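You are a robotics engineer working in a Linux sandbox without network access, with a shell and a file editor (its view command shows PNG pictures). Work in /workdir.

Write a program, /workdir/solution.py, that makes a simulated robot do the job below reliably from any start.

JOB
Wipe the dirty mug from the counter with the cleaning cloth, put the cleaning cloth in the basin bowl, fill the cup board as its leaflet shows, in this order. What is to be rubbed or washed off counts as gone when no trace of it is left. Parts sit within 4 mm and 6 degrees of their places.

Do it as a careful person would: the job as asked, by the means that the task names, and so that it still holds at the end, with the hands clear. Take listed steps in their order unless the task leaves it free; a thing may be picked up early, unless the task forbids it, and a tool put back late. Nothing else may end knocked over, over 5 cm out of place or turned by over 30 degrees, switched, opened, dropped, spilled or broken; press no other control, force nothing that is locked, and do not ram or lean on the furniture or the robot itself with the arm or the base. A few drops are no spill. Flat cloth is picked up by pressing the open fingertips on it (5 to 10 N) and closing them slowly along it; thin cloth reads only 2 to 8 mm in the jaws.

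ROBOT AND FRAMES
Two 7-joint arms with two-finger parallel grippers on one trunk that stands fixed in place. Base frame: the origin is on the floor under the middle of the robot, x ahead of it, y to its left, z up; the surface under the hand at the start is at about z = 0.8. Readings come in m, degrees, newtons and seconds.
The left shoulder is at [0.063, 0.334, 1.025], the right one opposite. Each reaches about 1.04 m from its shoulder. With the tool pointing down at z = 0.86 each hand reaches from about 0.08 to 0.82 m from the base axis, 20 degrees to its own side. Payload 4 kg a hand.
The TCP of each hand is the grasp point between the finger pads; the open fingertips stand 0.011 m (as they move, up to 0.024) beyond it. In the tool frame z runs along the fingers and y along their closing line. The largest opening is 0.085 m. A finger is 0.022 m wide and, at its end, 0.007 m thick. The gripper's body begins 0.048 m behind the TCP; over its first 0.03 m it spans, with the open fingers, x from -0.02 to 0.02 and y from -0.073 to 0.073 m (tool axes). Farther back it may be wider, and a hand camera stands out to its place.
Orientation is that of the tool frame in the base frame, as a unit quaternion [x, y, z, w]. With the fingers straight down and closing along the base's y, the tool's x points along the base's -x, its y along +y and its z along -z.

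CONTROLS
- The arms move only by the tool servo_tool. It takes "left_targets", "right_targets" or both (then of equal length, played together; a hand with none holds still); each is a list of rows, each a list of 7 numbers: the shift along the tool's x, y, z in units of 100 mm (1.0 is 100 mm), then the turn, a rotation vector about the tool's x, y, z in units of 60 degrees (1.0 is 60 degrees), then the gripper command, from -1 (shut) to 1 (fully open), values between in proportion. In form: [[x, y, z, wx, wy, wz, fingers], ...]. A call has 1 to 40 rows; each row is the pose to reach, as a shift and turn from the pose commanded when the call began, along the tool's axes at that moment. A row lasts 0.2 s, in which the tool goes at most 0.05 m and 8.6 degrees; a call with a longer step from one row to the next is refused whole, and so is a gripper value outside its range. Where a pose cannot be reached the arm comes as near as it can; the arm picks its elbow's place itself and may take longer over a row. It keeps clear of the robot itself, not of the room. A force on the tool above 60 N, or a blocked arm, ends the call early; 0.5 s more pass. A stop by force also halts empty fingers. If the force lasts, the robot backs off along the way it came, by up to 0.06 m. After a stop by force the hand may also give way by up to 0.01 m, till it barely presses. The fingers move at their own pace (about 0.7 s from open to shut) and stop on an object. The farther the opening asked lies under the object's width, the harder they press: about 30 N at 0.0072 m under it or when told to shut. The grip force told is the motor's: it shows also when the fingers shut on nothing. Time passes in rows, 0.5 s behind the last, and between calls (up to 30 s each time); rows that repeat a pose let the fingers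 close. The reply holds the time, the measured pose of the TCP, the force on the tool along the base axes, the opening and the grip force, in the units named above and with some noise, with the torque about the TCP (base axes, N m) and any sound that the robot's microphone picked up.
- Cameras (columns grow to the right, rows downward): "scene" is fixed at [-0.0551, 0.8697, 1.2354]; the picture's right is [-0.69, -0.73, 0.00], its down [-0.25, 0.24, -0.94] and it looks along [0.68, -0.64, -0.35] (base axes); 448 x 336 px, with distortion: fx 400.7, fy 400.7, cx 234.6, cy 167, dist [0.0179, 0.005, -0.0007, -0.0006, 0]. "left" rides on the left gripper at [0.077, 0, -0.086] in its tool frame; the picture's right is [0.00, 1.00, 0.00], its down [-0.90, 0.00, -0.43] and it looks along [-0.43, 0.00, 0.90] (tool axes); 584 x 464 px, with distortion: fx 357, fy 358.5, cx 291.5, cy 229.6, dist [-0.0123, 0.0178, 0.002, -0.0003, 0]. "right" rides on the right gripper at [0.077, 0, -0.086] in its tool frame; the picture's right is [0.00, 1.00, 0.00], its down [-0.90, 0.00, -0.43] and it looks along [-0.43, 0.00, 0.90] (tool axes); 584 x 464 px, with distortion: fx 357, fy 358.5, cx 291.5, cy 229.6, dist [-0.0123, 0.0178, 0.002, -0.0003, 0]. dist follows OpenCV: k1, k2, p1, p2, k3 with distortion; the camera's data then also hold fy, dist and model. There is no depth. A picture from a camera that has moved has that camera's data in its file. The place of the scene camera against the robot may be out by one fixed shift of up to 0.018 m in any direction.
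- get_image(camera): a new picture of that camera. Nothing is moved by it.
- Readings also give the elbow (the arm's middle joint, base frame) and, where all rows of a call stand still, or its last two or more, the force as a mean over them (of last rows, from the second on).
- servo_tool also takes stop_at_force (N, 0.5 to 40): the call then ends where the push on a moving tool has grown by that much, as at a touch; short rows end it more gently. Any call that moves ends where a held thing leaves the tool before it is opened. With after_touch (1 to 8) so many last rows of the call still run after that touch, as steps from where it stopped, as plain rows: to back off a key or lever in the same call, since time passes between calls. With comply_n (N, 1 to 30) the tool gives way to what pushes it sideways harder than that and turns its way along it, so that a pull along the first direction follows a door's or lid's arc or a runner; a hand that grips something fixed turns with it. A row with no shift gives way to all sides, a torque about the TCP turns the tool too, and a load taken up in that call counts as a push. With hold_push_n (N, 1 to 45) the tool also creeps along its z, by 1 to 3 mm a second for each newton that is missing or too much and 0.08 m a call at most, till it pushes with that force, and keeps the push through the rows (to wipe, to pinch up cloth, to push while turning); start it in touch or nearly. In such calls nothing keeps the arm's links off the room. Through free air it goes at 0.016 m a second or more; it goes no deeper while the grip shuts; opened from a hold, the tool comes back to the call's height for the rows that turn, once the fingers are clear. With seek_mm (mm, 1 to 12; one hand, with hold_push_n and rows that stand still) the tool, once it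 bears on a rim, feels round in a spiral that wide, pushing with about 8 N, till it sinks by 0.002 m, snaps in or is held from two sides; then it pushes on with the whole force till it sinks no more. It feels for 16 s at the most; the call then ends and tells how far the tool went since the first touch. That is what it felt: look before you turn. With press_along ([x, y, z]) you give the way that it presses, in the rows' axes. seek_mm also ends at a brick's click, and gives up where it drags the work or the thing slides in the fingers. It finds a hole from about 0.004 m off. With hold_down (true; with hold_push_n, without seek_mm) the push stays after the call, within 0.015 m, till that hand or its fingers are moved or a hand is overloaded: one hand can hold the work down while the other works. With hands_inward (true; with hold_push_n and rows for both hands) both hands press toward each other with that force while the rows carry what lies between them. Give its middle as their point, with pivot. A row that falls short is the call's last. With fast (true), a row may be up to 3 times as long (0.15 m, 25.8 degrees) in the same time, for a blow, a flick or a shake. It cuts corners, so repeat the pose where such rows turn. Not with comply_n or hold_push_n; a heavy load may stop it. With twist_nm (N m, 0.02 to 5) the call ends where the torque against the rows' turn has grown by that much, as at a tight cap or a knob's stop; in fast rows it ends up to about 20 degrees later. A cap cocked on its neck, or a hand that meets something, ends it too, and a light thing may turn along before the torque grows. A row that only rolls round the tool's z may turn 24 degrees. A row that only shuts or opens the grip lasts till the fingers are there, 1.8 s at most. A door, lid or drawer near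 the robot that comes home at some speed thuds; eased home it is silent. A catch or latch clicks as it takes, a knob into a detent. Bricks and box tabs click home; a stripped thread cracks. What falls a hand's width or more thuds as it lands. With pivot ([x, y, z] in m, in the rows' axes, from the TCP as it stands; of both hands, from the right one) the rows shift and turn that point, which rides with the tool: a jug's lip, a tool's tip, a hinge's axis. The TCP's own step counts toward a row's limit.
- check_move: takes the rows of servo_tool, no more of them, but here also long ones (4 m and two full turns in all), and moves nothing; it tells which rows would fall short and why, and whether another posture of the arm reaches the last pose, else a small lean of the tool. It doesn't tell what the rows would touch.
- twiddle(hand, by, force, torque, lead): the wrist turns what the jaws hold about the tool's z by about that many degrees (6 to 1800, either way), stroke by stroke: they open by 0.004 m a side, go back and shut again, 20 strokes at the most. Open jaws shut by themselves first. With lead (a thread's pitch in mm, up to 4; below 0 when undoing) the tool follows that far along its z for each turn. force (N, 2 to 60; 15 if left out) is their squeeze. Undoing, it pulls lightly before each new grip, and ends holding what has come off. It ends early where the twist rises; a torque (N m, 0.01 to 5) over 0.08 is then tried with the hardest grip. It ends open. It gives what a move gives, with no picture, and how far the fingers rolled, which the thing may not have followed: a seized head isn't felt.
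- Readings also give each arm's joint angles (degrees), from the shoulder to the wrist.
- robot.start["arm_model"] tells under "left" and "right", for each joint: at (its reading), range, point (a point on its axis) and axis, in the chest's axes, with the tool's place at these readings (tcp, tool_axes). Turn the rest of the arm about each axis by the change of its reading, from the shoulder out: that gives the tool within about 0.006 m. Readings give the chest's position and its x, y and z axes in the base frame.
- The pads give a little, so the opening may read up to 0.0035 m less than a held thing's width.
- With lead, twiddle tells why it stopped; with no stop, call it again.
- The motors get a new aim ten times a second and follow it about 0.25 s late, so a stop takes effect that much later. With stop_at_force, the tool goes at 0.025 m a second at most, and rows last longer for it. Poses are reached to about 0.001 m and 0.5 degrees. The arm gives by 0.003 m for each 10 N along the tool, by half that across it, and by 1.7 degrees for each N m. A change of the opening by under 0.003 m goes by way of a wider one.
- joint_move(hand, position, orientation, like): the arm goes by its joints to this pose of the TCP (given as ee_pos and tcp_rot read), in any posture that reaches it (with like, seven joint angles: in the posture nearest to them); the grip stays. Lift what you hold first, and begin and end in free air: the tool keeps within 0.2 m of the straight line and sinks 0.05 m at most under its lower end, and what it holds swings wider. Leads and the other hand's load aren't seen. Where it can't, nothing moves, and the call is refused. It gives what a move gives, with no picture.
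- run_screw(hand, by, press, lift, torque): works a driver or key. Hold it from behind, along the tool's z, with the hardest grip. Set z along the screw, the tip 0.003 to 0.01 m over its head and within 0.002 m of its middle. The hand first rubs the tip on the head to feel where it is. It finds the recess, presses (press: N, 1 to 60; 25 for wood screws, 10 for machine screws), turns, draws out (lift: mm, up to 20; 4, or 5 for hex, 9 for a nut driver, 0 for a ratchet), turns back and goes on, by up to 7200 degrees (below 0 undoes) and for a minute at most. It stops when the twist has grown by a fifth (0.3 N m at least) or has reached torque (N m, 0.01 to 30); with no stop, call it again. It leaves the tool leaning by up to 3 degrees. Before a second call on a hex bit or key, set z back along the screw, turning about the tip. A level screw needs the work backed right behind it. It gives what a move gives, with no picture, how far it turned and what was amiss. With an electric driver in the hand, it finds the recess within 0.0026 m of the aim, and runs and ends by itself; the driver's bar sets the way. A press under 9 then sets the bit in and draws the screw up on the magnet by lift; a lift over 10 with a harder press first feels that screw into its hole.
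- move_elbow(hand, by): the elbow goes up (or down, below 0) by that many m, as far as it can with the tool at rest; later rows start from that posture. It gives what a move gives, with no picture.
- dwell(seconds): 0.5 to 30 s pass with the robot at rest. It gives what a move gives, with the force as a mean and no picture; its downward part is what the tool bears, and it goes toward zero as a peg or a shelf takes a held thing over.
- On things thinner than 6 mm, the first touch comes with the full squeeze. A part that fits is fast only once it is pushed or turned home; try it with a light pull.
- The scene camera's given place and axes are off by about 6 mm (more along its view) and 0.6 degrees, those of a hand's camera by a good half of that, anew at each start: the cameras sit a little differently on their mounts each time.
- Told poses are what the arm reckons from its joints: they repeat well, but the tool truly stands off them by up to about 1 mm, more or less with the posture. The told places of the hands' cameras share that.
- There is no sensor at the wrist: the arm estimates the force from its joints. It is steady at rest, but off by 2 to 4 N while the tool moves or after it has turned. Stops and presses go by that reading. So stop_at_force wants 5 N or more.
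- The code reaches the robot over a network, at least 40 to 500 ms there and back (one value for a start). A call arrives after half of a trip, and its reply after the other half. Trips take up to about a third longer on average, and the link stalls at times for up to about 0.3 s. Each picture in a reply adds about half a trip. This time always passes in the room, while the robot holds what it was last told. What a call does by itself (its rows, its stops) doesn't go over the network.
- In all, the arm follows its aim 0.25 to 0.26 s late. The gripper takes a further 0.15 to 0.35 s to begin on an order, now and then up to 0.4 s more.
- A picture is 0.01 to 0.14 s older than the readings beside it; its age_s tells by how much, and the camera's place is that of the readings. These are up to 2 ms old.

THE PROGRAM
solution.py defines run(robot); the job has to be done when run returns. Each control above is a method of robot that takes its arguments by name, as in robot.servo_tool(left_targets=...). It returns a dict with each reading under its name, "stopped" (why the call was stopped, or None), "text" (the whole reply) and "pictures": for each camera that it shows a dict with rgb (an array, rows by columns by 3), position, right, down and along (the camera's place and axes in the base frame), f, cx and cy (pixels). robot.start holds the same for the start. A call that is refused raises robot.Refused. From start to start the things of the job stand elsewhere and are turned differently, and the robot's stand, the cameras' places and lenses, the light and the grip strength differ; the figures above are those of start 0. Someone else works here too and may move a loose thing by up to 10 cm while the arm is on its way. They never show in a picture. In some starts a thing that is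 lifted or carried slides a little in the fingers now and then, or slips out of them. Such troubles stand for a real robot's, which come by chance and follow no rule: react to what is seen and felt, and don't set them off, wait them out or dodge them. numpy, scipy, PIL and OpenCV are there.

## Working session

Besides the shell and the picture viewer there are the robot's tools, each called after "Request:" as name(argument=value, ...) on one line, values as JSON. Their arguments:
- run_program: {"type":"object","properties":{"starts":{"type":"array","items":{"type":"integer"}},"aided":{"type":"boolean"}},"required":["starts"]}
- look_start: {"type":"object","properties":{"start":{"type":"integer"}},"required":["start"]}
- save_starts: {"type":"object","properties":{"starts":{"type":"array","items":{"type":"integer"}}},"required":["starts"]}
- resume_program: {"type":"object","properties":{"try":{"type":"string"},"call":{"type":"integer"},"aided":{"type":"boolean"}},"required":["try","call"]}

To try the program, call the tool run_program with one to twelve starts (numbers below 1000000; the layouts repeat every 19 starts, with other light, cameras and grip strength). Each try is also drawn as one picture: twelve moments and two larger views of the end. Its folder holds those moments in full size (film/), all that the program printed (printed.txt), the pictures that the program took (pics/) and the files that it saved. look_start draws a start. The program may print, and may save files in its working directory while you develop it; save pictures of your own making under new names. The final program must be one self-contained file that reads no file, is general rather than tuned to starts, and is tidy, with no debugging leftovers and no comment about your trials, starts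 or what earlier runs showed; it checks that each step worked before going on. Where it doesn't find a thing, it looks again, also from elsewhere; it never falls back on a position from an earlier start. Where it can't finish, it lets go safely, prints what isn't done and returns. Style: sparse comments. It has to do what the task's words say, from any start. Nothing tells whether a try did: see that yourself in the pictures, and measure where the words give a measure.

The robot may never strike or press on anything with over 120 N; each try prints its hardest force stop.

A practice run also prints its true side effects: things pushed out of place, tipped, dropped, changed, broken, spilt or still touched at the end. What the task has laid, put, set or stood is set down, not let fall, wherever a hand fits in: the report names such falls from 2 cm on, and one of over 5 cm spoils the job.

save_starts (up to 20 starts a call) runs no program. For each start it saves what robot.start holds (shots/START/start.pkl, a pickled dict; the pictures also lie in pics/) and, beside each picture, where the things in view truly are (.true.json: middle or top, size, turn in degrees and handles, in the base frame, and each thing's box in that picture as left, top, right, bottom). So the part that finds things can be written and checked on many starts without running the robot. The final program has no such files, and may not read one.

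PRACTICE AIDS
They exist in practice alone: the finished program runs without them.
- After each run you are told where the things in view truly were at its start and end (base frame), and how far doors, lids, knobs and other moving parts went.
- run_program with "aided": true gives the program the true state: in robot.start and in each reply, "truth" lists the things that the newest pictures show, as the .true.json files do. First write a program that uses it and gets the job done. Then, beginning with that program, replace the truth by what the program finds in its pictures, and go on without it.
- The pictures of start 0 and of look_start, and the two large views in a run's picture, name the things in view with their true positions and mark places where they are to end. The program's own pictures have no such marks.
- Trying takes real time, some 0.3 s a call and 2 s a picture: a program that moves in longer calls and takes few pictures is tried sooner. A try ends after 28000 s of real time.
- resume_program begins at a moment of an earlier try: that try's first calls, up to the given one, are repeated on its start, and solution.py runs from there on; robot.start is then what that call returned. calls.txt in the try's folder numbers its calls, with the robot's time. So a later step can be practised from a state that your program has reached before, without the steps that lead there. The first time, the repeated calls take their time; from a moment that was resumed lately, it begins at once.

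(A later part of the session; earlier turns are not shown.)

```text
truly, parts that move: top right vanity drawer slides from 0 (shut) to 465 (open) mm: 0 at the start, 0 to 0 on the way, 0 at the end; top left vanity drawer slides from 0 (shut) to 465 (open) mm: 0 at the start, 0 to 0 on the way, 0 at the end; pop-up plug slides from 0 (shut) to 11 (open) mm: -0 at the start, -0 to -0 on the way, -0 at the end; tap lever turns from 0 (shut) to 24 (open) degrees: -0 at the start, -0 to -0 on the way, -0 at the end; tap heat collar turns from -45 (shut) to 45 (open) degrees: -33 at the start, -33 to -33 on the way, -33 at the end; second left vanity drawer slides from 0 (shut) to 465 (open) mm: 0 at the start, 0 to 0 on the way, 0 at the end; third left vanity drawer slides from 0 (shut) to 465 (open) mm: 0 at the start, 0 to 0 on the way, 0 at the end
                                                                                                                                                                                                                                                                                                                                                                                                                                                                                                                                                                                                                                                                                                                                                                                                                                                                                                                                                                                                                                                                                                                                                                                                                                                                                                                                                                                                                                                                                                                                                                                             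                                                                                                                                                                                                                                                                                                                                                                                                                                                                                                                                                                                                                                                                                                                                                                                                                                                                                                                                                                                                     .

start 37: the program ran to its end; ended at 664 s after 280 calls; force stops 0; side effects: none; picture: runs/013_start37/film.png
truly, at the start (base frame, m): cleaning cloth middle [0.685, -0.382, 0.815], its own corners [[0.628, -0.374, 0.822], [0.712, -0.396, 0.834], [0.745, -0.313, 0.804], [0.665, -0.307, 0.813]], 41% lying open; mug middle [0.386, -0.253, 0.844], turned 142.0 degrees; basin bowl top [0.795, 0.0, 0.828], turned -90.0 degrees; cup board middle [0.624, 0.373, 0.81], turned -89.0 degrees; steel coaster middle [0.304, 0.072, 0.812], turned -4.0 degrees; mug middle [0.395, -0.074, 0.844], turned 176.0 degrees; steel coaster middle [0.312, 0.186, 0.812], turned -4.0 degrees; steel coaster middle [0.32, 0.3, 0.812], turned -4.0 degrees; clear glass middle [0.262, -0.397, 0.843], turned -87.0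 degrees; steel coaster middle [0.328, 0.413, 0.812], turned -4.0 degrees; smoked glass middle [0.367, -0.394, 0.844], turned 3.0 degrees; towel middle [0.597, -0.014, 0.841], its own corners [[0.509, 0.173, 0.809], [0.469, -0.188, 0.809], [0.706, -0.195, 0.834], [0.706, 0.169, 0.832]], 45% lying open; long tray middle [0.316, 0.243, 0.804], turned -94.0 degrees
truly, at the end (base frame, m): cleaning cloth middle [0.781, -0.079, 0.847], its own corners [[0.762, -0.12, 0.831], [0.781, -0.161, 0.833], [0.798, -0.078, 0.84], [0.78, -0.07, 0.831]], 29% lying open; mug middle [0.704, 0.323, 0.862], turned -89.0 degrees; cup board middle [0.624, 0.407, 0.81], turned -89.0 degrees; steel coaster middle [0.568, 0.474, 0.822], turned -4.0 degrees; mug middle [0.7, 0.458, 0.862], turned -92.0 degrees; steel coaster middle [0.569, 0.339, 0.822], turned -4.0 degrees; steel coaster middle [0.702, 0.475, 0.822], turned -78.0 degrees; clear glass middle [0.566, 0.475, 0.861], turned -89.0 degrees; steel coaster middle [0.704, 0.341, 0.822], turned -4.0 degrees; smoked glass middle [0.569, 0.339, 0.862], turned 1.0 degrees; hairbrush middle [0.576, 0.613, 0.82], turned -42.0 degrees; dish soap pump middle [0.839, -0.608, 0.968], slid to -0.0 (shut 0.0, open 0.014)
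truly, parts that move: dish soap pump slides from 0 (shut) to 14 (open) mm: -0 at the start, -0 to -0 on the way, -0 at the end; tap lever turns from 0 (shut) to 24 (open) degrees: -0 at the start, -0 to -0 on the way, -0 at the end; tap heat collar turns from -45 (shut) to 45 (open) degrees: -33 at the start, -33 to -33 on the way, -33 at the end; pop-up plug slides from 0 (shut) to 11 (open) mm: -0 at the start, -0 to -0 on the way, -0 at the end; hand wash pump slides from 0 (shut) to 14 (open) mm: -0 at the start, -0 to -0 on the way, -0 at the end
                                                                                                                                                                                                                                                                                                                                                                                                                                                                                                                                                                                                                                                                                                                                                                                                                                                                                                                                                                                                                                                                                                                                                                                                                                                                                                                                                                                                                                                                                                                                                                                                                                                                                                                                                                                                                                                                                                                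                                                                                                                                                                                                                                                                                                                                                                                                                                                                                                                                                                                                                                                                                  .
```

```bash
cd /workdir; for s in 0 3 6 16 9 14 1 21 4 7 13 37; do echo "=== $s"; grep -E "^(Trouble|Giving|Done|DBG stains|peak|Not)" runs/013_start$s/printed.txt; done
```

```text
=== 0
DBG stains [1.0, 0.052693132]
DBG stains [1.0, 0.052693132, 0.04087363]
Done.
peak MB 273 cpu 70
=== 3
Trouble: there is no room to wipe the mug
DBG stains [1.0, 0.022674657]
DBG stains [1.0, 0.022674657, 0.008188345]
Done.
peak MB 275 cpu 122
=== 6
DBG stains [1.0, 0.116666876]
DBG stains [1.0, 0.116666876, 0.098024026]
Done.
peak MB 282 cpu 87
=== 16
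DBG stains [1.0, 0.034233928]
DBG stains [1.0, 0.034233928, 0.03578103]
Done.
peak MB 278 cpu 89
=== 9
Trouble: there is no room to wipe the mug
Trouble: there is no room to wipe the mug
DBG stains [1.0, -0.02008156]
DBG stains [1.0, -0.02008156, 0.0042231153]
Done.
peak MB 279 cpu 107
=== 14
DBG stains [1.0, 0.0036908987]
DBG stains [1.0, 0.0036908987, 0.004405316]
Done.
peak MB 283 cpu 84
=== 1
DBG stains [1.0, 0.12138793]
DBG stains [1.0, 0.12138793, 0.1218208]
Done.
peak MB 285 cpu 81
=== 21
Trouble: there is no room to wipe the mug
Trouble: there is no room to wipe the mug
DBG stains [1.0, 0.068115845]
Trouble: the right hand is not free
Trouble: the right hand is not free
DBG stains [1.0, 0.068115845, 0.04319799]
Done.
peak MB 281 cpu 116
=== 4
DBG stains [1.0, 0.009164878]
DBG stains [1.0, 0.009164878, -0.007183496]
Trouble: the coaster slipped from the fingers
Trouble: the clear glass doesn't come to sit in its place
Done.
peak MB 281 cpu 102
=== 7
DBG stains [1.0, 0.16616082]
DBG stains [1.0, 0.16616082, 0.15815096]
Trouble: the cleaning cloth doesn't lie in the bowl
Trouble: the right hand stopped short with the cleaning cloth
Trouble: the right hand stopped short with the cleaning cloth
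Trouble: the right hand stopped short with the cleaning cloth
Giving up, as the right hand stopped short with the cleaning cloth. Not done: put the cleaning cloth in the basin bowl; fill the cup board; take the hands clear.
Trouble: the right hand stopped short with the cleaning cloth
Trouble: the right hand stopped short with the cleaning cloth
Trouble: the right hand stopped short with the cleaning cloth
Trouble: the right hand stopped short with the cleaning cloth
peak MB 278 cpu 37
=== 13
DBG stains [1.0, 0.031805433]
DBG stains [1.0, 0.031805433, 0.039151512]
Done.
peak MB 274 cpu 78
=== 37
DBG stains [1.0, 0.13290147]
DBG stains [1.0, 0.13290147, 0.10153944]
Trouble: the coaster slipped from the fingers
Done.
peak MB 279 cpu 72
```

```bash
cd /workdir; cat dev/p1_motion.py dev/p2_plan.py
```

```text
"""Wipe the dirty mug, lay the cloth in the basin and fill the cup board.

A pose is [x, y, z, yaw, tilt, cant]: the TCP, the bearing of the hand's camera side, the lean of
the fingers toward that side and their lean along the closing line.
"""
from contextlib import suppress
from dataclasses import dataclass
from functools import cached_property
from itertools import cycle

import cv2
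import numpy as np
from scipy import ndimage
from scipy.optimize import least_squares
from scipy.spatial.transform import Rotation

COUNTER = 0.8
UP = np.array([0.0, 0.0, 1.0])
OPEN = 0.085
FINGERTIP, PAD_HALF = 0.024, 0.011
WRIST, UPPER_ARM, FOREARM = 0.31, 0.421, 0.314
LENS, LENS_TILT = np.array([0.077, 0.0, -0.086]), 25.5


class Failed(Exception):
    pass


def wrap(angle):
    return (angle + 180.0) % 360.0 - 180.0


def heading(angle):
    angle = np.radians(angle)
    return np.stack([np.cos(angle), np.sin(angle), np.zeros_like(angle)], -1)


def bearing(vector):
    return np.degrees(np.arctan2(vector[..., 1], vector[..., 0]))


def length(vector):
    return np.linalg.norm(vector, axis=-1)


def apart(a, b):
    return length(np.asarray(a)[..., :2] - np.asarray(b)[..., :2])


def pose_at(point, yaw, tilt=0.0, cant=0.0):
    return np.array([*point, yaw, tilt, cant], float)


def shifted(pose, shift):
    out = np.array(pose, float)
    out[..., :3] += shift
    return out


def at_height(pose, z):
    out = np.array(pose, float)
    out[..., 2] = z
    return out


def axes(pose):
    angles = pose[..., [3, 5, 4]] * [1, 1, -1]
    return Rotation.from_euler("ZXY", angles, degrees=True).as_matrix() * [1, -1, -1]


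def lens_at(point, yaw, tilt):
    pose = pose_at(point, yaw, tilt)
    return shifted(pose, -axes(pose) @ LENS)


def between(a, b, step, turn=8.2):
    count = int(np.ceil(max(length((b - a)[:3]) / step, length((b - a)[3:]) / turn, 1)))
    return np.linspace(a, b, count + 1)[1:]


class Hand:
    def __init__(self, robot, name):
        self.robot, self.name, self.reply = robot, name, robot.start
        self.side = 1 if name == "left" else -1
        shoulder = robot.start["arm_model"][name]["point"][1]
        self.shoulder = robot.start["chest position"] + shoulder @ np.array(robot.start["chest axes"])
        self.home = pose_at([0.45, 0.58 * self.side, 1.12], 20 * self.side, 15)
        self.aim = self.measured()
        self.opening = OPEN
        self.mount = np.zeros(6)
        self.sidesteps = cycle((0.0, 0.03, -0.03))

    def read(self, key):
        return np.array(self.reply[f"{self.name}_{key}"], float)

    @property
    def gap(self):
        return float(self.read("finger_gap"))

    @property
    def holds(self):
        return self.opening == 0 and self.gap > 0.0012

    def measured(self):
        turned = Rotation.from_quat(self.read("tcp_rot")).as_matrix() * [1, -1, -1]
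        yaw, cant, tilt = Rotation.from_matrix(turned).as_euler("ZXY", degrees=True)
        return self.unwound(pose_at(self.read("ee_pos"), yaw, -tilt, cant))

    def outward(self, point):
        return bearing(np.asarray(point)[..., :2] - self.shoulder[:2])

    def unwound(self, pose):
        """The same pose with its yaw within half a turn of the arm's own bearing."""
        out, ahead = np.array(pose, float), self.outward(pose)
        out[..., 3] = ahead + wrap(out[..., 3] - ahead)
        return out

    def wrist(self, pose):
        return pose[..., :3] - WRIST * axes(pose)[..., 2] - self.shoulder

    def within_reach(self, pose):
        span = length(self.wrist(pose))[..., None]
        return shifted(pose, self.wrist(pose) * [1, 1, 0] * (np.clip(span, 0.28, 0.71) / span - 1))

    def strain(self, pose):
        """0 for an easy pose, up to a few near the arm's limits, infinite beyond them."""
        fingers, wrist = axes(pose)[..., 2], self.wrist(pose)
        span, ahead = length(wrist), bearing(wrist)
        bend = np.arccos(np.clip((span ** 2 + FOREARM ** 2 - UPPER_ARM ** 2) / (2 * span * FOREARM), -1, 1))
        slope = (np.arcsin(wrist[..., 2] / span) - bend)[..., None]
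        forearm = heading(ahead) * np.cos(slope) + UP * np.sin(slope)
        flex = np.degrees(np.arccos(np.clip((forearm * fingers).sum(-1), -1, 1)))
        twist = np.abs(wrap(pose[..., 3] - ahead))
        parts = np.maximum([(span - 0.66) / 0.062, (0.33 - span) / 0.065, (flex - 100) / 14, (twist - 90) / 65], 0)
        return np.where(parts.max(0) > 1, np.inf, (parts ** 2).sum(0))

    def path(self, ways, step=0.045, turn=8.2):
        """Poses with their openings; a way is a pose to go to or, as a number, an opening from there on."""
        pose, opening, path = self.aim, self.opening, []
        for way, following in zip(ways, [*ways[1:], 0.0]):
            if np.ndim(way):
                path += [(p, opening) for p in between(pose, self.unwound(way), step, turn)]
                pose = path[-1][0]
            else:
                opening = way
                if not np.ndim(following):
                    path.append((pose, opening))
        return path

    def move(self, *ways, step=0.045, turn=8.2, **options):
        """Follows the ways and tells whether the hand got to their end."""
        path = self.path(ways, step, turn)
        while path:
            count = 1
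            while count < min(40, len(path)) and length((path[count][0] - self.aim)[3:]) < 170:
                count += 1
            part, path = path[:count], path[count:]
            frame = axes(self.aim)
            rows = [[*(pose - self.aim)[:3] @ frame * 10,
                     *Rotation.from_matrix(frame.T @ axes(pose)).as_rotvec(degrees=True) / 60,
                     2 * opening / OPEN - 1] for pose, opening in part]
            self.reply = self.robot.servo_tool(**{f"{self.name}_targets": np.array(rows).tolist()}, **options)
            goal, self.opening = part[-1]
            if not self.settle(goal, "hold_push_n" in options):
                return False
        return True

    def go(self, *ways, **options):
        if not self.move(*ways, **options):
            raise Failed(f"the {self.name} hand stopped short ({self.reply['stopped'] or 'out of reach'})")

    def settle(self, goal, crept=False):
        here = self.measured()
        here[3] = goal[3] + wrap(here[3] - goal[3]) if abs(wrap(here[3] - goal[3])) < 30 else here[3]
        there = length((here - goal)[:3]) < 0.012 and length((here - goal)[3:]) < 6
        self.aim = goal if there and not crept and not self.reply["stopped"] else here
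        return (there or crept) and not self.reply["stopped"]

    def grip(self, opening):
        self.move(opening)
        return self.gap

    def unfold(self, pose):
        """Goes to a pose in free air with the elbow up and the wrist in the middle of its range."""
        ahead = self.outward(pose)
        posture = [-self.side * ahead, 0, 0, 100, 0, 55, self.side * wrap(ahead - pose[3])]
        try:
            self.reply = self.robot.joint_move(
                hand=self.name, position=pose[:3].tolist(), like=[float(angle) for angle in posture],
                orientation=Rotation.from_matrix(axes(pose)).as_quat().tolist())
            return self.settle(self.unwound(pose))
        except self.robot.Refused:
            wound = self.outward(self.aim) - self.side * self.read("joint angles")[6]
            self.aim[3] = wound + wrap(self.aim[3] - wound)
            return self.move(pose)


@dataclass(frozen=True)
class Kind:
    name: str
    radius: float
    floor: float
    height: float
    wall: float
    cant: float
    bite: float
    clarity: float
    handle: float = 0.0


COASTER = Kind("coaster", 0.046, 0.043, 0.017, 0.0017, 0.0, 0.0105, 0.36)
CREAM_MUG = Kind("cream mug", 0.0465, 0.0345, 0.088, 0.0035, 6.4, 0.03, 0.28, 0.084)
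GREY_MUG = Kind("grey mug", 0.0453, 0.0335, 0.087, 0.0035, 6.0, 0.03, 0.28, 0.083)
CLEAR_GLASS = Kind("clear glass", 0.0373, 0.0285, 0.085, 0.0018, 5.4, 0.03, 0.21)
SMOKED_GLASS = Kind("smoked glass", 0.0394, 0.0315, 0.087, 0.0018, 4.5, 0.03, 0.25)
MUGS, GLASSES = (GREY_MUG, CREAM_MUG), (SMOKED_GLASS, CLEAR_GLASS)  # the darker one first
HANDLE_BAR = np.array([[0.053, 0.07], [0.057, 0.07], [0.061, 0.069], [0.065, 0.067], [0.069, 0.064], [0.073, 0.06]])

BOARD_HALF, BOARD_TOP = np.array([0.13, 0.14]), COUNTER + 0.02
RECESSES = np.array([[-0.0675, 0.079], [0.0675, 0.079], [-0.0675, -0.056], [0.0675, -0.056]])
RECESS_RADIUS, RECESS_DEPTH, CORK = 0.048, 0.006, 0.004
LABELS = (CREAM_MUG, GREY_MUG, CLEAR_GLASS, SMOKED_GLASS)
BASIN_MIDDLE, BASIN_HALF, BASIN_TOP = np.array([0.035, 0.0]), np.array([0.225, 0.25]), COUNTER + 0.125
BOWL_FLOOR, BOWL_HALF, TAP_TOP = COUNTER + 0.028, np.array([0.07, 0.17]), COUNTER + 0.33
PLUG, PLUG_RADIUS, TOWEL, TRAY = np.array([0.04, 0.0, 0.003]), 0.03, 0.33, 0.003
PINCH_OPENING, CLOSE, WIPE_HEIGHT = 0.03, 0.17, 0.062
CLOTH_MIDDLE, CLOTH_CLEAR = COUNTER + 0.015, COUNTER + 0.32

# Balls in the tool frame, as x, y, z and radius.
HAND_BALLS = np.array(
    [[0, side * y, z, r] for side in (1, -1) for y, z, r in
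     ((0.017, 0.012, 0.013), (0.022, -0.008, 0.014), (0.032, -0.03, 0.018), (0.047, -0.06, 0.022))]
    + [[0, 0, -z, 0.047] for z in (0.1, 0.15, 0.2, 0.25, 0.31)]
    + [[0.08, y, -0.1, 0.028] for y in (-0.015, 0.015)])


@dataclass(eq=False)
class Thing:
    kind: Kind
    at: np.ndarray
    yaw: float = 0.0
    sunk: float = None  # the bearing of its low side, if it stands askew

    @property
    def top(self):
        return self.at + UP * self.kind.height

    def discs(self):
        """Its outline from above, as distance along the handle and radius."""
        reach = self.kind.handle
        return [(0.0, self.kind.radius)] + [(reach - back, 0.008) for back in (0.008, 0.022) if reach]


@dataclass
class Board:
    at: np.ndarray
    yaw: float

    def point(self, spot):
        spot = np.asarray(spot, float)
        return self.at + spot[..., :1] * heading(self.yaw) + spot[..., 1:] * heading(self.yaw + 90)

    def spot(self, point):
        return (point - self.at) @ heading(self.yaw + np.array([0.0, 90.0])).T

    def beyond(self, point):
        return (np.abs(self.spot(point)) - BOARD_HALF).max(-1)

    def seat(self, kind, index):
        return self.point(RECESSES[index]) + UP * (CORK * (kind is not COASTER) - RECESS_DEPTH)


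class Room:
    """What stands where, and how far a hand or a carried thing keeps off it."""

    def __init__(self):
        self.things, self.bare = [], None
        self.bowl = self.board = self.cloth = None

    @property
    def cups(self):
        return [thing for thing in self.things if thing.kind is not COASTER]

    @property
    def worktop(self):
        """The middle of the counter in front of the basin."""
        return np.array([self.bowl[0] - 0.39, self.bowl[1], COUNTER])

    def move_board(self, board):
        for thing in self.things:
            if self.board.beyond(thing.at) < 0:
                thing.at = at_height(board.point(self.board.spot(thing.at)), thing.at[2])
                thing.yaw += board.yaw - self.board.yaw
        self.board = board

    def stand(self, thing, point):
        seat = min((self.board.seat(thing.kind, index) for index in range(4)), key=lambda seat: apart(seat, point))
        ground = BOARD_TOP if self.board.beyond(point) < 0 else COUNTER + TRAY * (thing.kind is COASTER)
        thing.at = at_height(point, seat[2] if apart(seat, point) < 0.012 else ground)

    def neighbour(self, thing, points):
        """How far it is from each point to the nearest other thing."""
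        return np.min([apart(points, other.at) + 0.03 * (other.kind is COASTER)
                       for other in self.things if other is not thing], axis=0)

    def free_spots(self, thing):
        return self.bare[(self.neighbour(thing, self.bare) > 0.125) & (self.board.beyond(self.bare) > 0.06)]

    def in_bowl(self, point):
        return (np.abs(point - self.bowl)[:2] < BOWL_HALF).all()

    def gap(self, points, across, below, skip):
        def off(aside, top):
            return np.maximum(aside - across, points[..., 2] - below - top)

        if self.bowl is None:
            return points[..., 2] - below - BASIN_TOP
        x, y, z = np.moveaxis(points - at_height(self.bowl, COUNTER), -1, 0)
        outside = np.abs(points[..., :2] - self.bowl[:2] - BASIN_MIDDLE) - BASIN_HALF + 0.05
        basin = off(length(np.maximum(outside, 0)) - 0.05, BASIN_TOP)
        leaflet = off(np.maximum(0.5 * z - 0.03 - x, BASIN_HALF[1] - y), TAP_TOP)
        gaps = [basin, leaflet, off(np.maximum(0.04 - x, y - BASIN_HALF[1]), TAP_TOP)]
        for thing in self.things:
            if thing is not skip:
                gaps += [off(apart(points, thing.at + out * heading(thing.yaw)) - radius, thing.top[2])
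                         for out, radius in thing.discs()]
        return np.min(gaps, axis=0)

    def hand_gap(self, poses, skip=None):
        points = poses[..., None, :3] + HAND_BALLS[:, :3] @ np.swapaxes(axes(poses), -1, -2)
        return self.gap(points, HAND_BALLS[:, 3], HAND_BALLS[:, 3], skip).min(-1)

    def thing_gap(self, thing, feet, yaws):
        return np.min([self.gap(feet + out * heading(yaws), radius, 0.0, thing)
                       for out, radius in thing.discs()], axis=0)


def pinch_pose(kind, foot, yaw, side, tilt):
    """The pose that pinches the rim, with the thing's middle to the left (side 1) or right of the hand."""
    yaw = np.asarray(yaw, float)
    pose = np.zeros(yaw.shape + (6,))
    pose[..., 3], pose[..., 4], pose[..., 5] = yaw, tilt, side * kind.cant
    depth = kind.bite * 2 / 3
    radius = kind.radius - kind.wall / 2 - depth * np.tan(np.radians(kind.cant)) - PAD_HALF ** 2 / (4 * kind.radius)
    corner = PAD_HALF * abs(np.sin(np.radians(tilt)))
    contact = foot + UP * (kind.height - depth + corner) - side * radius * heading(yaw + 90)
    pose[..., :3] = contact - axes(pose)[..., 2] * (FINGERTIP + depth - kind.bite)
    return pose


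@dataclass
class Plan:
    cost: float
    hand: Hand
    take: np.ndarray
    put: np.ndarray
    route: np.ndarray = None


def pinch_costs(room, hand, thing, foot, yaws, side, tilt):
    poses = pinch_pose(thing.kind, foot, yaws, side, tilt)
    gap = room.hand_gap(poses, thing)
    cost = hand.strain(poses) + hand.strain(shifted(poses, UP * 0.05))
    return poses, cost + np.where(gap < 0.002, np.inf, 3 * np.maximum(1 - gap / 0.025, 0) ** 2)


def plan_carry(room, hand, thing, foot, yaw, extra=0.0, start=None):
    """The easiest rim pinch that takes a thing to a place, or None."""
    start, kind, best = start or thing, thing.kind, None
    yaws = start.yaw + np.arange(0.0, 360.0, 7.5)
    for side in (1, -1):
        for tilt in (0, 8, 14, 20, 27):
            takes, take_cost = pinch_costs(room, hand, thing, start.at, yaws, side, tilt)
            puts, put_cost = pinch_costs(room, hand, thing, foot, yaws + yaw - start.yaw, side, tilt)
            takes, puts = hand.unwound(takes), hand.unwound(puts)
            take_cost += np.abs(takes[:, 3] - hand.outward(start.at)) / 400
            if start.sunk is not None:
                take_cost += np.abs(wrap(yaws - side * 90 - start.sunk)) / 10
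            cost = take_cost[:, None] + put_cost + np.abs(takes[:, 3:4] - puts[:, 3]) / 300
            cost += extra + tilt / 15 + 2 * (kind is COASTER and tilt > 15)
            if kind.handle:
                off_handle = np.abs(wrap(yaws - side * 90 - start.yaw)) > 40
                cost[~np.diag(off_handle)] = np.inf
            i, j = np.unravel_index(cost.argmin(), cost.shape)
            if cost[i, j] < (best.cost if best else np.inf):
                best = Plan(cost[i, j], hand, takes[i], puts[j])
    return best


def carried(thing, take, poses):
    """Where a thing that was pinched at `take` is, and how it is turned, with the hand at these poses."""
    arm, turned = thing.at - take[:3], poses[..., 3] - take[3]
    return poses[..., :3] + UP * arm[2] + length(arm[:2]) * heading(bearing(arm) + turned), wrap(thing.yaw + turned)


def plan_route(room, thing, plan):
    """Poses that carry a thing round the others, as low and as straight as can be, or None."""
    start, end = (np.hstack([carried(thing, plan.take, pose)[0], pose[3:]]) for pose in (plan.take, plan.put))
    detours = np.vstack([np.zeros(3), *(out * heading(np.arange(0.0, 360.0, 22.5)) for out in (0.06, 0.13, 0.21))])

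    def stretch(a, b):
        feet = at_height(between(a, b, 0.01, 2.7), COUNTER + height)
        return shifted(feet, feet[:, :3] - carried(thing, plan.take, feet)[0])

    def passes(a, b):
        poses = stretch(a, b)
        feet, yaws = carried(thing, plan.take, poses)
        gap = np.minimum(room.thing_gap(thing, feet, yaws), room.hand_gap(poses, thing))
        away = [apart(feet, tip) + np.abs(poses[:, 3] - tip[3]) / 1000 for tip in (start, end)]
        needed = np.minimum(margin, 0.25 * np.minimum(*away) - 0.002)
        return (gap > needed).all() and np.isfinite(plan.hand.strain(poses)).all()

    for height, margin in ((0.048, 0.015), (0.048, 0.006), (0.11, 0.012), (0.135, 0.005)):
        outs, ins = ([via for via in (shifted(tip, d) for d in detours) if passes(tip, via)] for tip in (start, end))
        pairs = [(a, b) for a in outs for b in ins]
        for a, b in sorted(pairs, key=lambda p: apart(start, p[0]) + 0.9 * apart(*p) + apart(p[1], end))[:600]:
            if passes(a, b):
                legs = zip([start, start, a, b], [start, a, b, end])
                return np.vstack([stretch(*leg)[::-3][::-1] for leg in legs])
    return None


def easiest(room, thing, plans):
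    """The easiest of these plans for which there is a route, or None."""
    for plan in sorted(filter(None, plans), key=lambda plan: plan.cost)[:6]:
        plan.route = plan_route(room, thing, plan)
        if plan.route is not None:
            return plan
    return None


def plan_leg(room, left, right, thing, foot, yaw):
    """The next carry toward a place that the left hand reaches: straight there, or to a better start."""
    direct = easiest(room, thing, [plan_carry(room, left, thing, foot, yaw)])
    if direct and (direct.cost < 3 or room.board.beyond(thing.at) < 0):
        return direct
    plans, spots = [direct], room.free_spots(thing)
    handy = (left.shoulder + right.shoulder) / 2 + [0.4, -0.08, 0.0]
    for spot in spots[np.argsort(apart(spots, handy) - np.minimum(room.neighbour(thing, spots), 0.17))][:9:4]:
        for turned in np.arange(0.0, 360.0, 30.0) if thing.kind.handle else [thing.yaw]:
            onward = plan_carry(room, left, thing, foot, yaw, start=Thing(thing.kind, spot, turned))
            if onward:
                plans += [plan_carry(room, hand, thing, spot, turned, onward.cost + 2) for hand in (left, right)]
    return easiest(room, thing, plans)


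def handle_poses(foot, yaw):
    """Over a mug's handle and on it, with the hand and its camera leaning away from the mug."""
    pose = np.zeros(np.shape(foot)[:-1] + (6,))
    pose[..., :3], pose[..., 3:] = foot + 0.075 * heading(yaw) + 0.062 * UP, [yaw, -30, 0]
    return shifted(pose, -0.06 * axes(pose)[..., 2]), pose


def wiping_cost(room, left, right, mug, feet, yaw):
    """How awkward it is to hold a mug there with the left hand while the right one works in it."""
    over, hold = handle_poses(feet, yaw)
    gap = room.hand_gap(hold, mug)
    inside = np.concatenate([feet + UP * WIPE_HEIGHT, np.zeros_like(feet)], -1)
    cost = left.strain(over) + left.strain(hold) + right.strain(inside) + right.strain(at_height(inside, CLOTH_CLEAR))
    cost += 3 * np.maximum(1 - gap / 0.03, 0) + 40 * np.maximum(0.16 - room.neighbour(mug, feet), 0)
    return cost + np.where((gap < 0.01) | (wrap(yaw) < 35), np.inf, abs(wrap(yaw - 100)) / 45)


def plan_wiping_place(room, left, right, mug):
    spots, yaws = np.vstack([mug.at, room.free_spots(mug)]), np.arange(45.0, 101.0, 5.0)
    costs = np.array([wiping_cost(room, left, right, mug, spots, yaw) + 4 * apart(spots, mug.at) for yaw in yaws])
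    best = zip(*np.unravel_index(np.argsort(costs, axis=None)[:24:2], costs.shape))
    return easiest(room, mug, [plan_carry(room, hand, mug, spots[j], yaws[i], 2 * costs[i, j])
                               for i, j in best for hand in (left, right)])


def handle_gaps(room, board, turn=0.0):
    """How far the mugs' handles would keep off the basin and the leaflet."""
    bare = Room()
    bare.bowl = room.bowl
    return [bare.thing_gap(Thing(kind, board.at), board.seat(kind, index), board.yaw + turn)
            for index, kind in enumerate(LABELS) if kind.handle]


def yaw_on_board(room, thing):
    """Handles point to the right of whoever reads the labels, or as nearly so as there is room for."""
    if not thing.kind.handle:
        return thing.yaw
    turns = np.array(sorted(range(-90, 91, 2), key=abs))
    fits = handle_gaps(room, room.board, turns)[LABELS.index(thing.kind)] > 0
    return room.board.yaw + turns[fits.argmax()]


def plan_slide(room, hand, slid):
    """The least shift of the board that makes room for the handles and keeps it near its place."""
    shifts = np.mgrid[-0.02:0.001:0.004, 0:0.046:0.001, 0:1].reshape(3, -1).T
    board = Board(room.board.at + shifts, room.board.yaw)
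    farthest = np.max([apart(board.point(recess), hand.shoulder) for recess in RECESSES], axis=0)
    cost = 100 * np.maximum(0.009 - np.min(handle_gaps(room, board), axis=0), 0)
    cost += 3 * np.maximum(farthest - 0.73, 0) + length(shifts) + 1000 * (length(shifts + slid) > 0.045)
    return shifts[cost.argmin()]


def plan_look(room, hand, point, height, turn=0.0, handle=None):
    """A pose with the camera right over a point, or as nearly so as the arm allows."""
    ahead = hand.outward(point)
    options = np.array([(back, swing, tilt) for back in (0.0, -0.04, 0.04, 0.08, 0.14)
                        for swing in range(-75, 76, 25) for tilt in (4, 11, 18, 25, 33, 42)])
    poses = np.array([lens_at(point + UP * height - back * heading(ahead), ahead + turn + swing, tilt)
                      for back, swing, tilt in options])
    cost = hand.strain(poses) + np.abs(options - [0, 0, 20]) @ [100, 1 / 120, 1 / 25]
    cost += 50 * (room.hand_gap(poses) < 0.025)
    if handle is not None:
        cost += 2 * (np.abs(np.abs(wrap(handle - poses[:, 3])) - 125) < 30)
    return poses[cost.argmin()] if cost.min() < 50 else None


def plan_reach(room, hand, point, tilt):
    """An easy pose at a point, with the fingers closing across the counter."""
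    options = np.array([(yaw, lean) for yaw in range(-60, 61, 15) for lean in range(0, 66, 5)])
    poses = np.array([pose_at(point, yaw, lean) for yaw, lean in options])
    cost = hand.strain(poses) + np.abs(options - [0, tilt]) @ [1 / 60, 1 / 40] + 5 * (room.hand_gap(poses) < 0.025)
    return poses[cost.argmin()]
```

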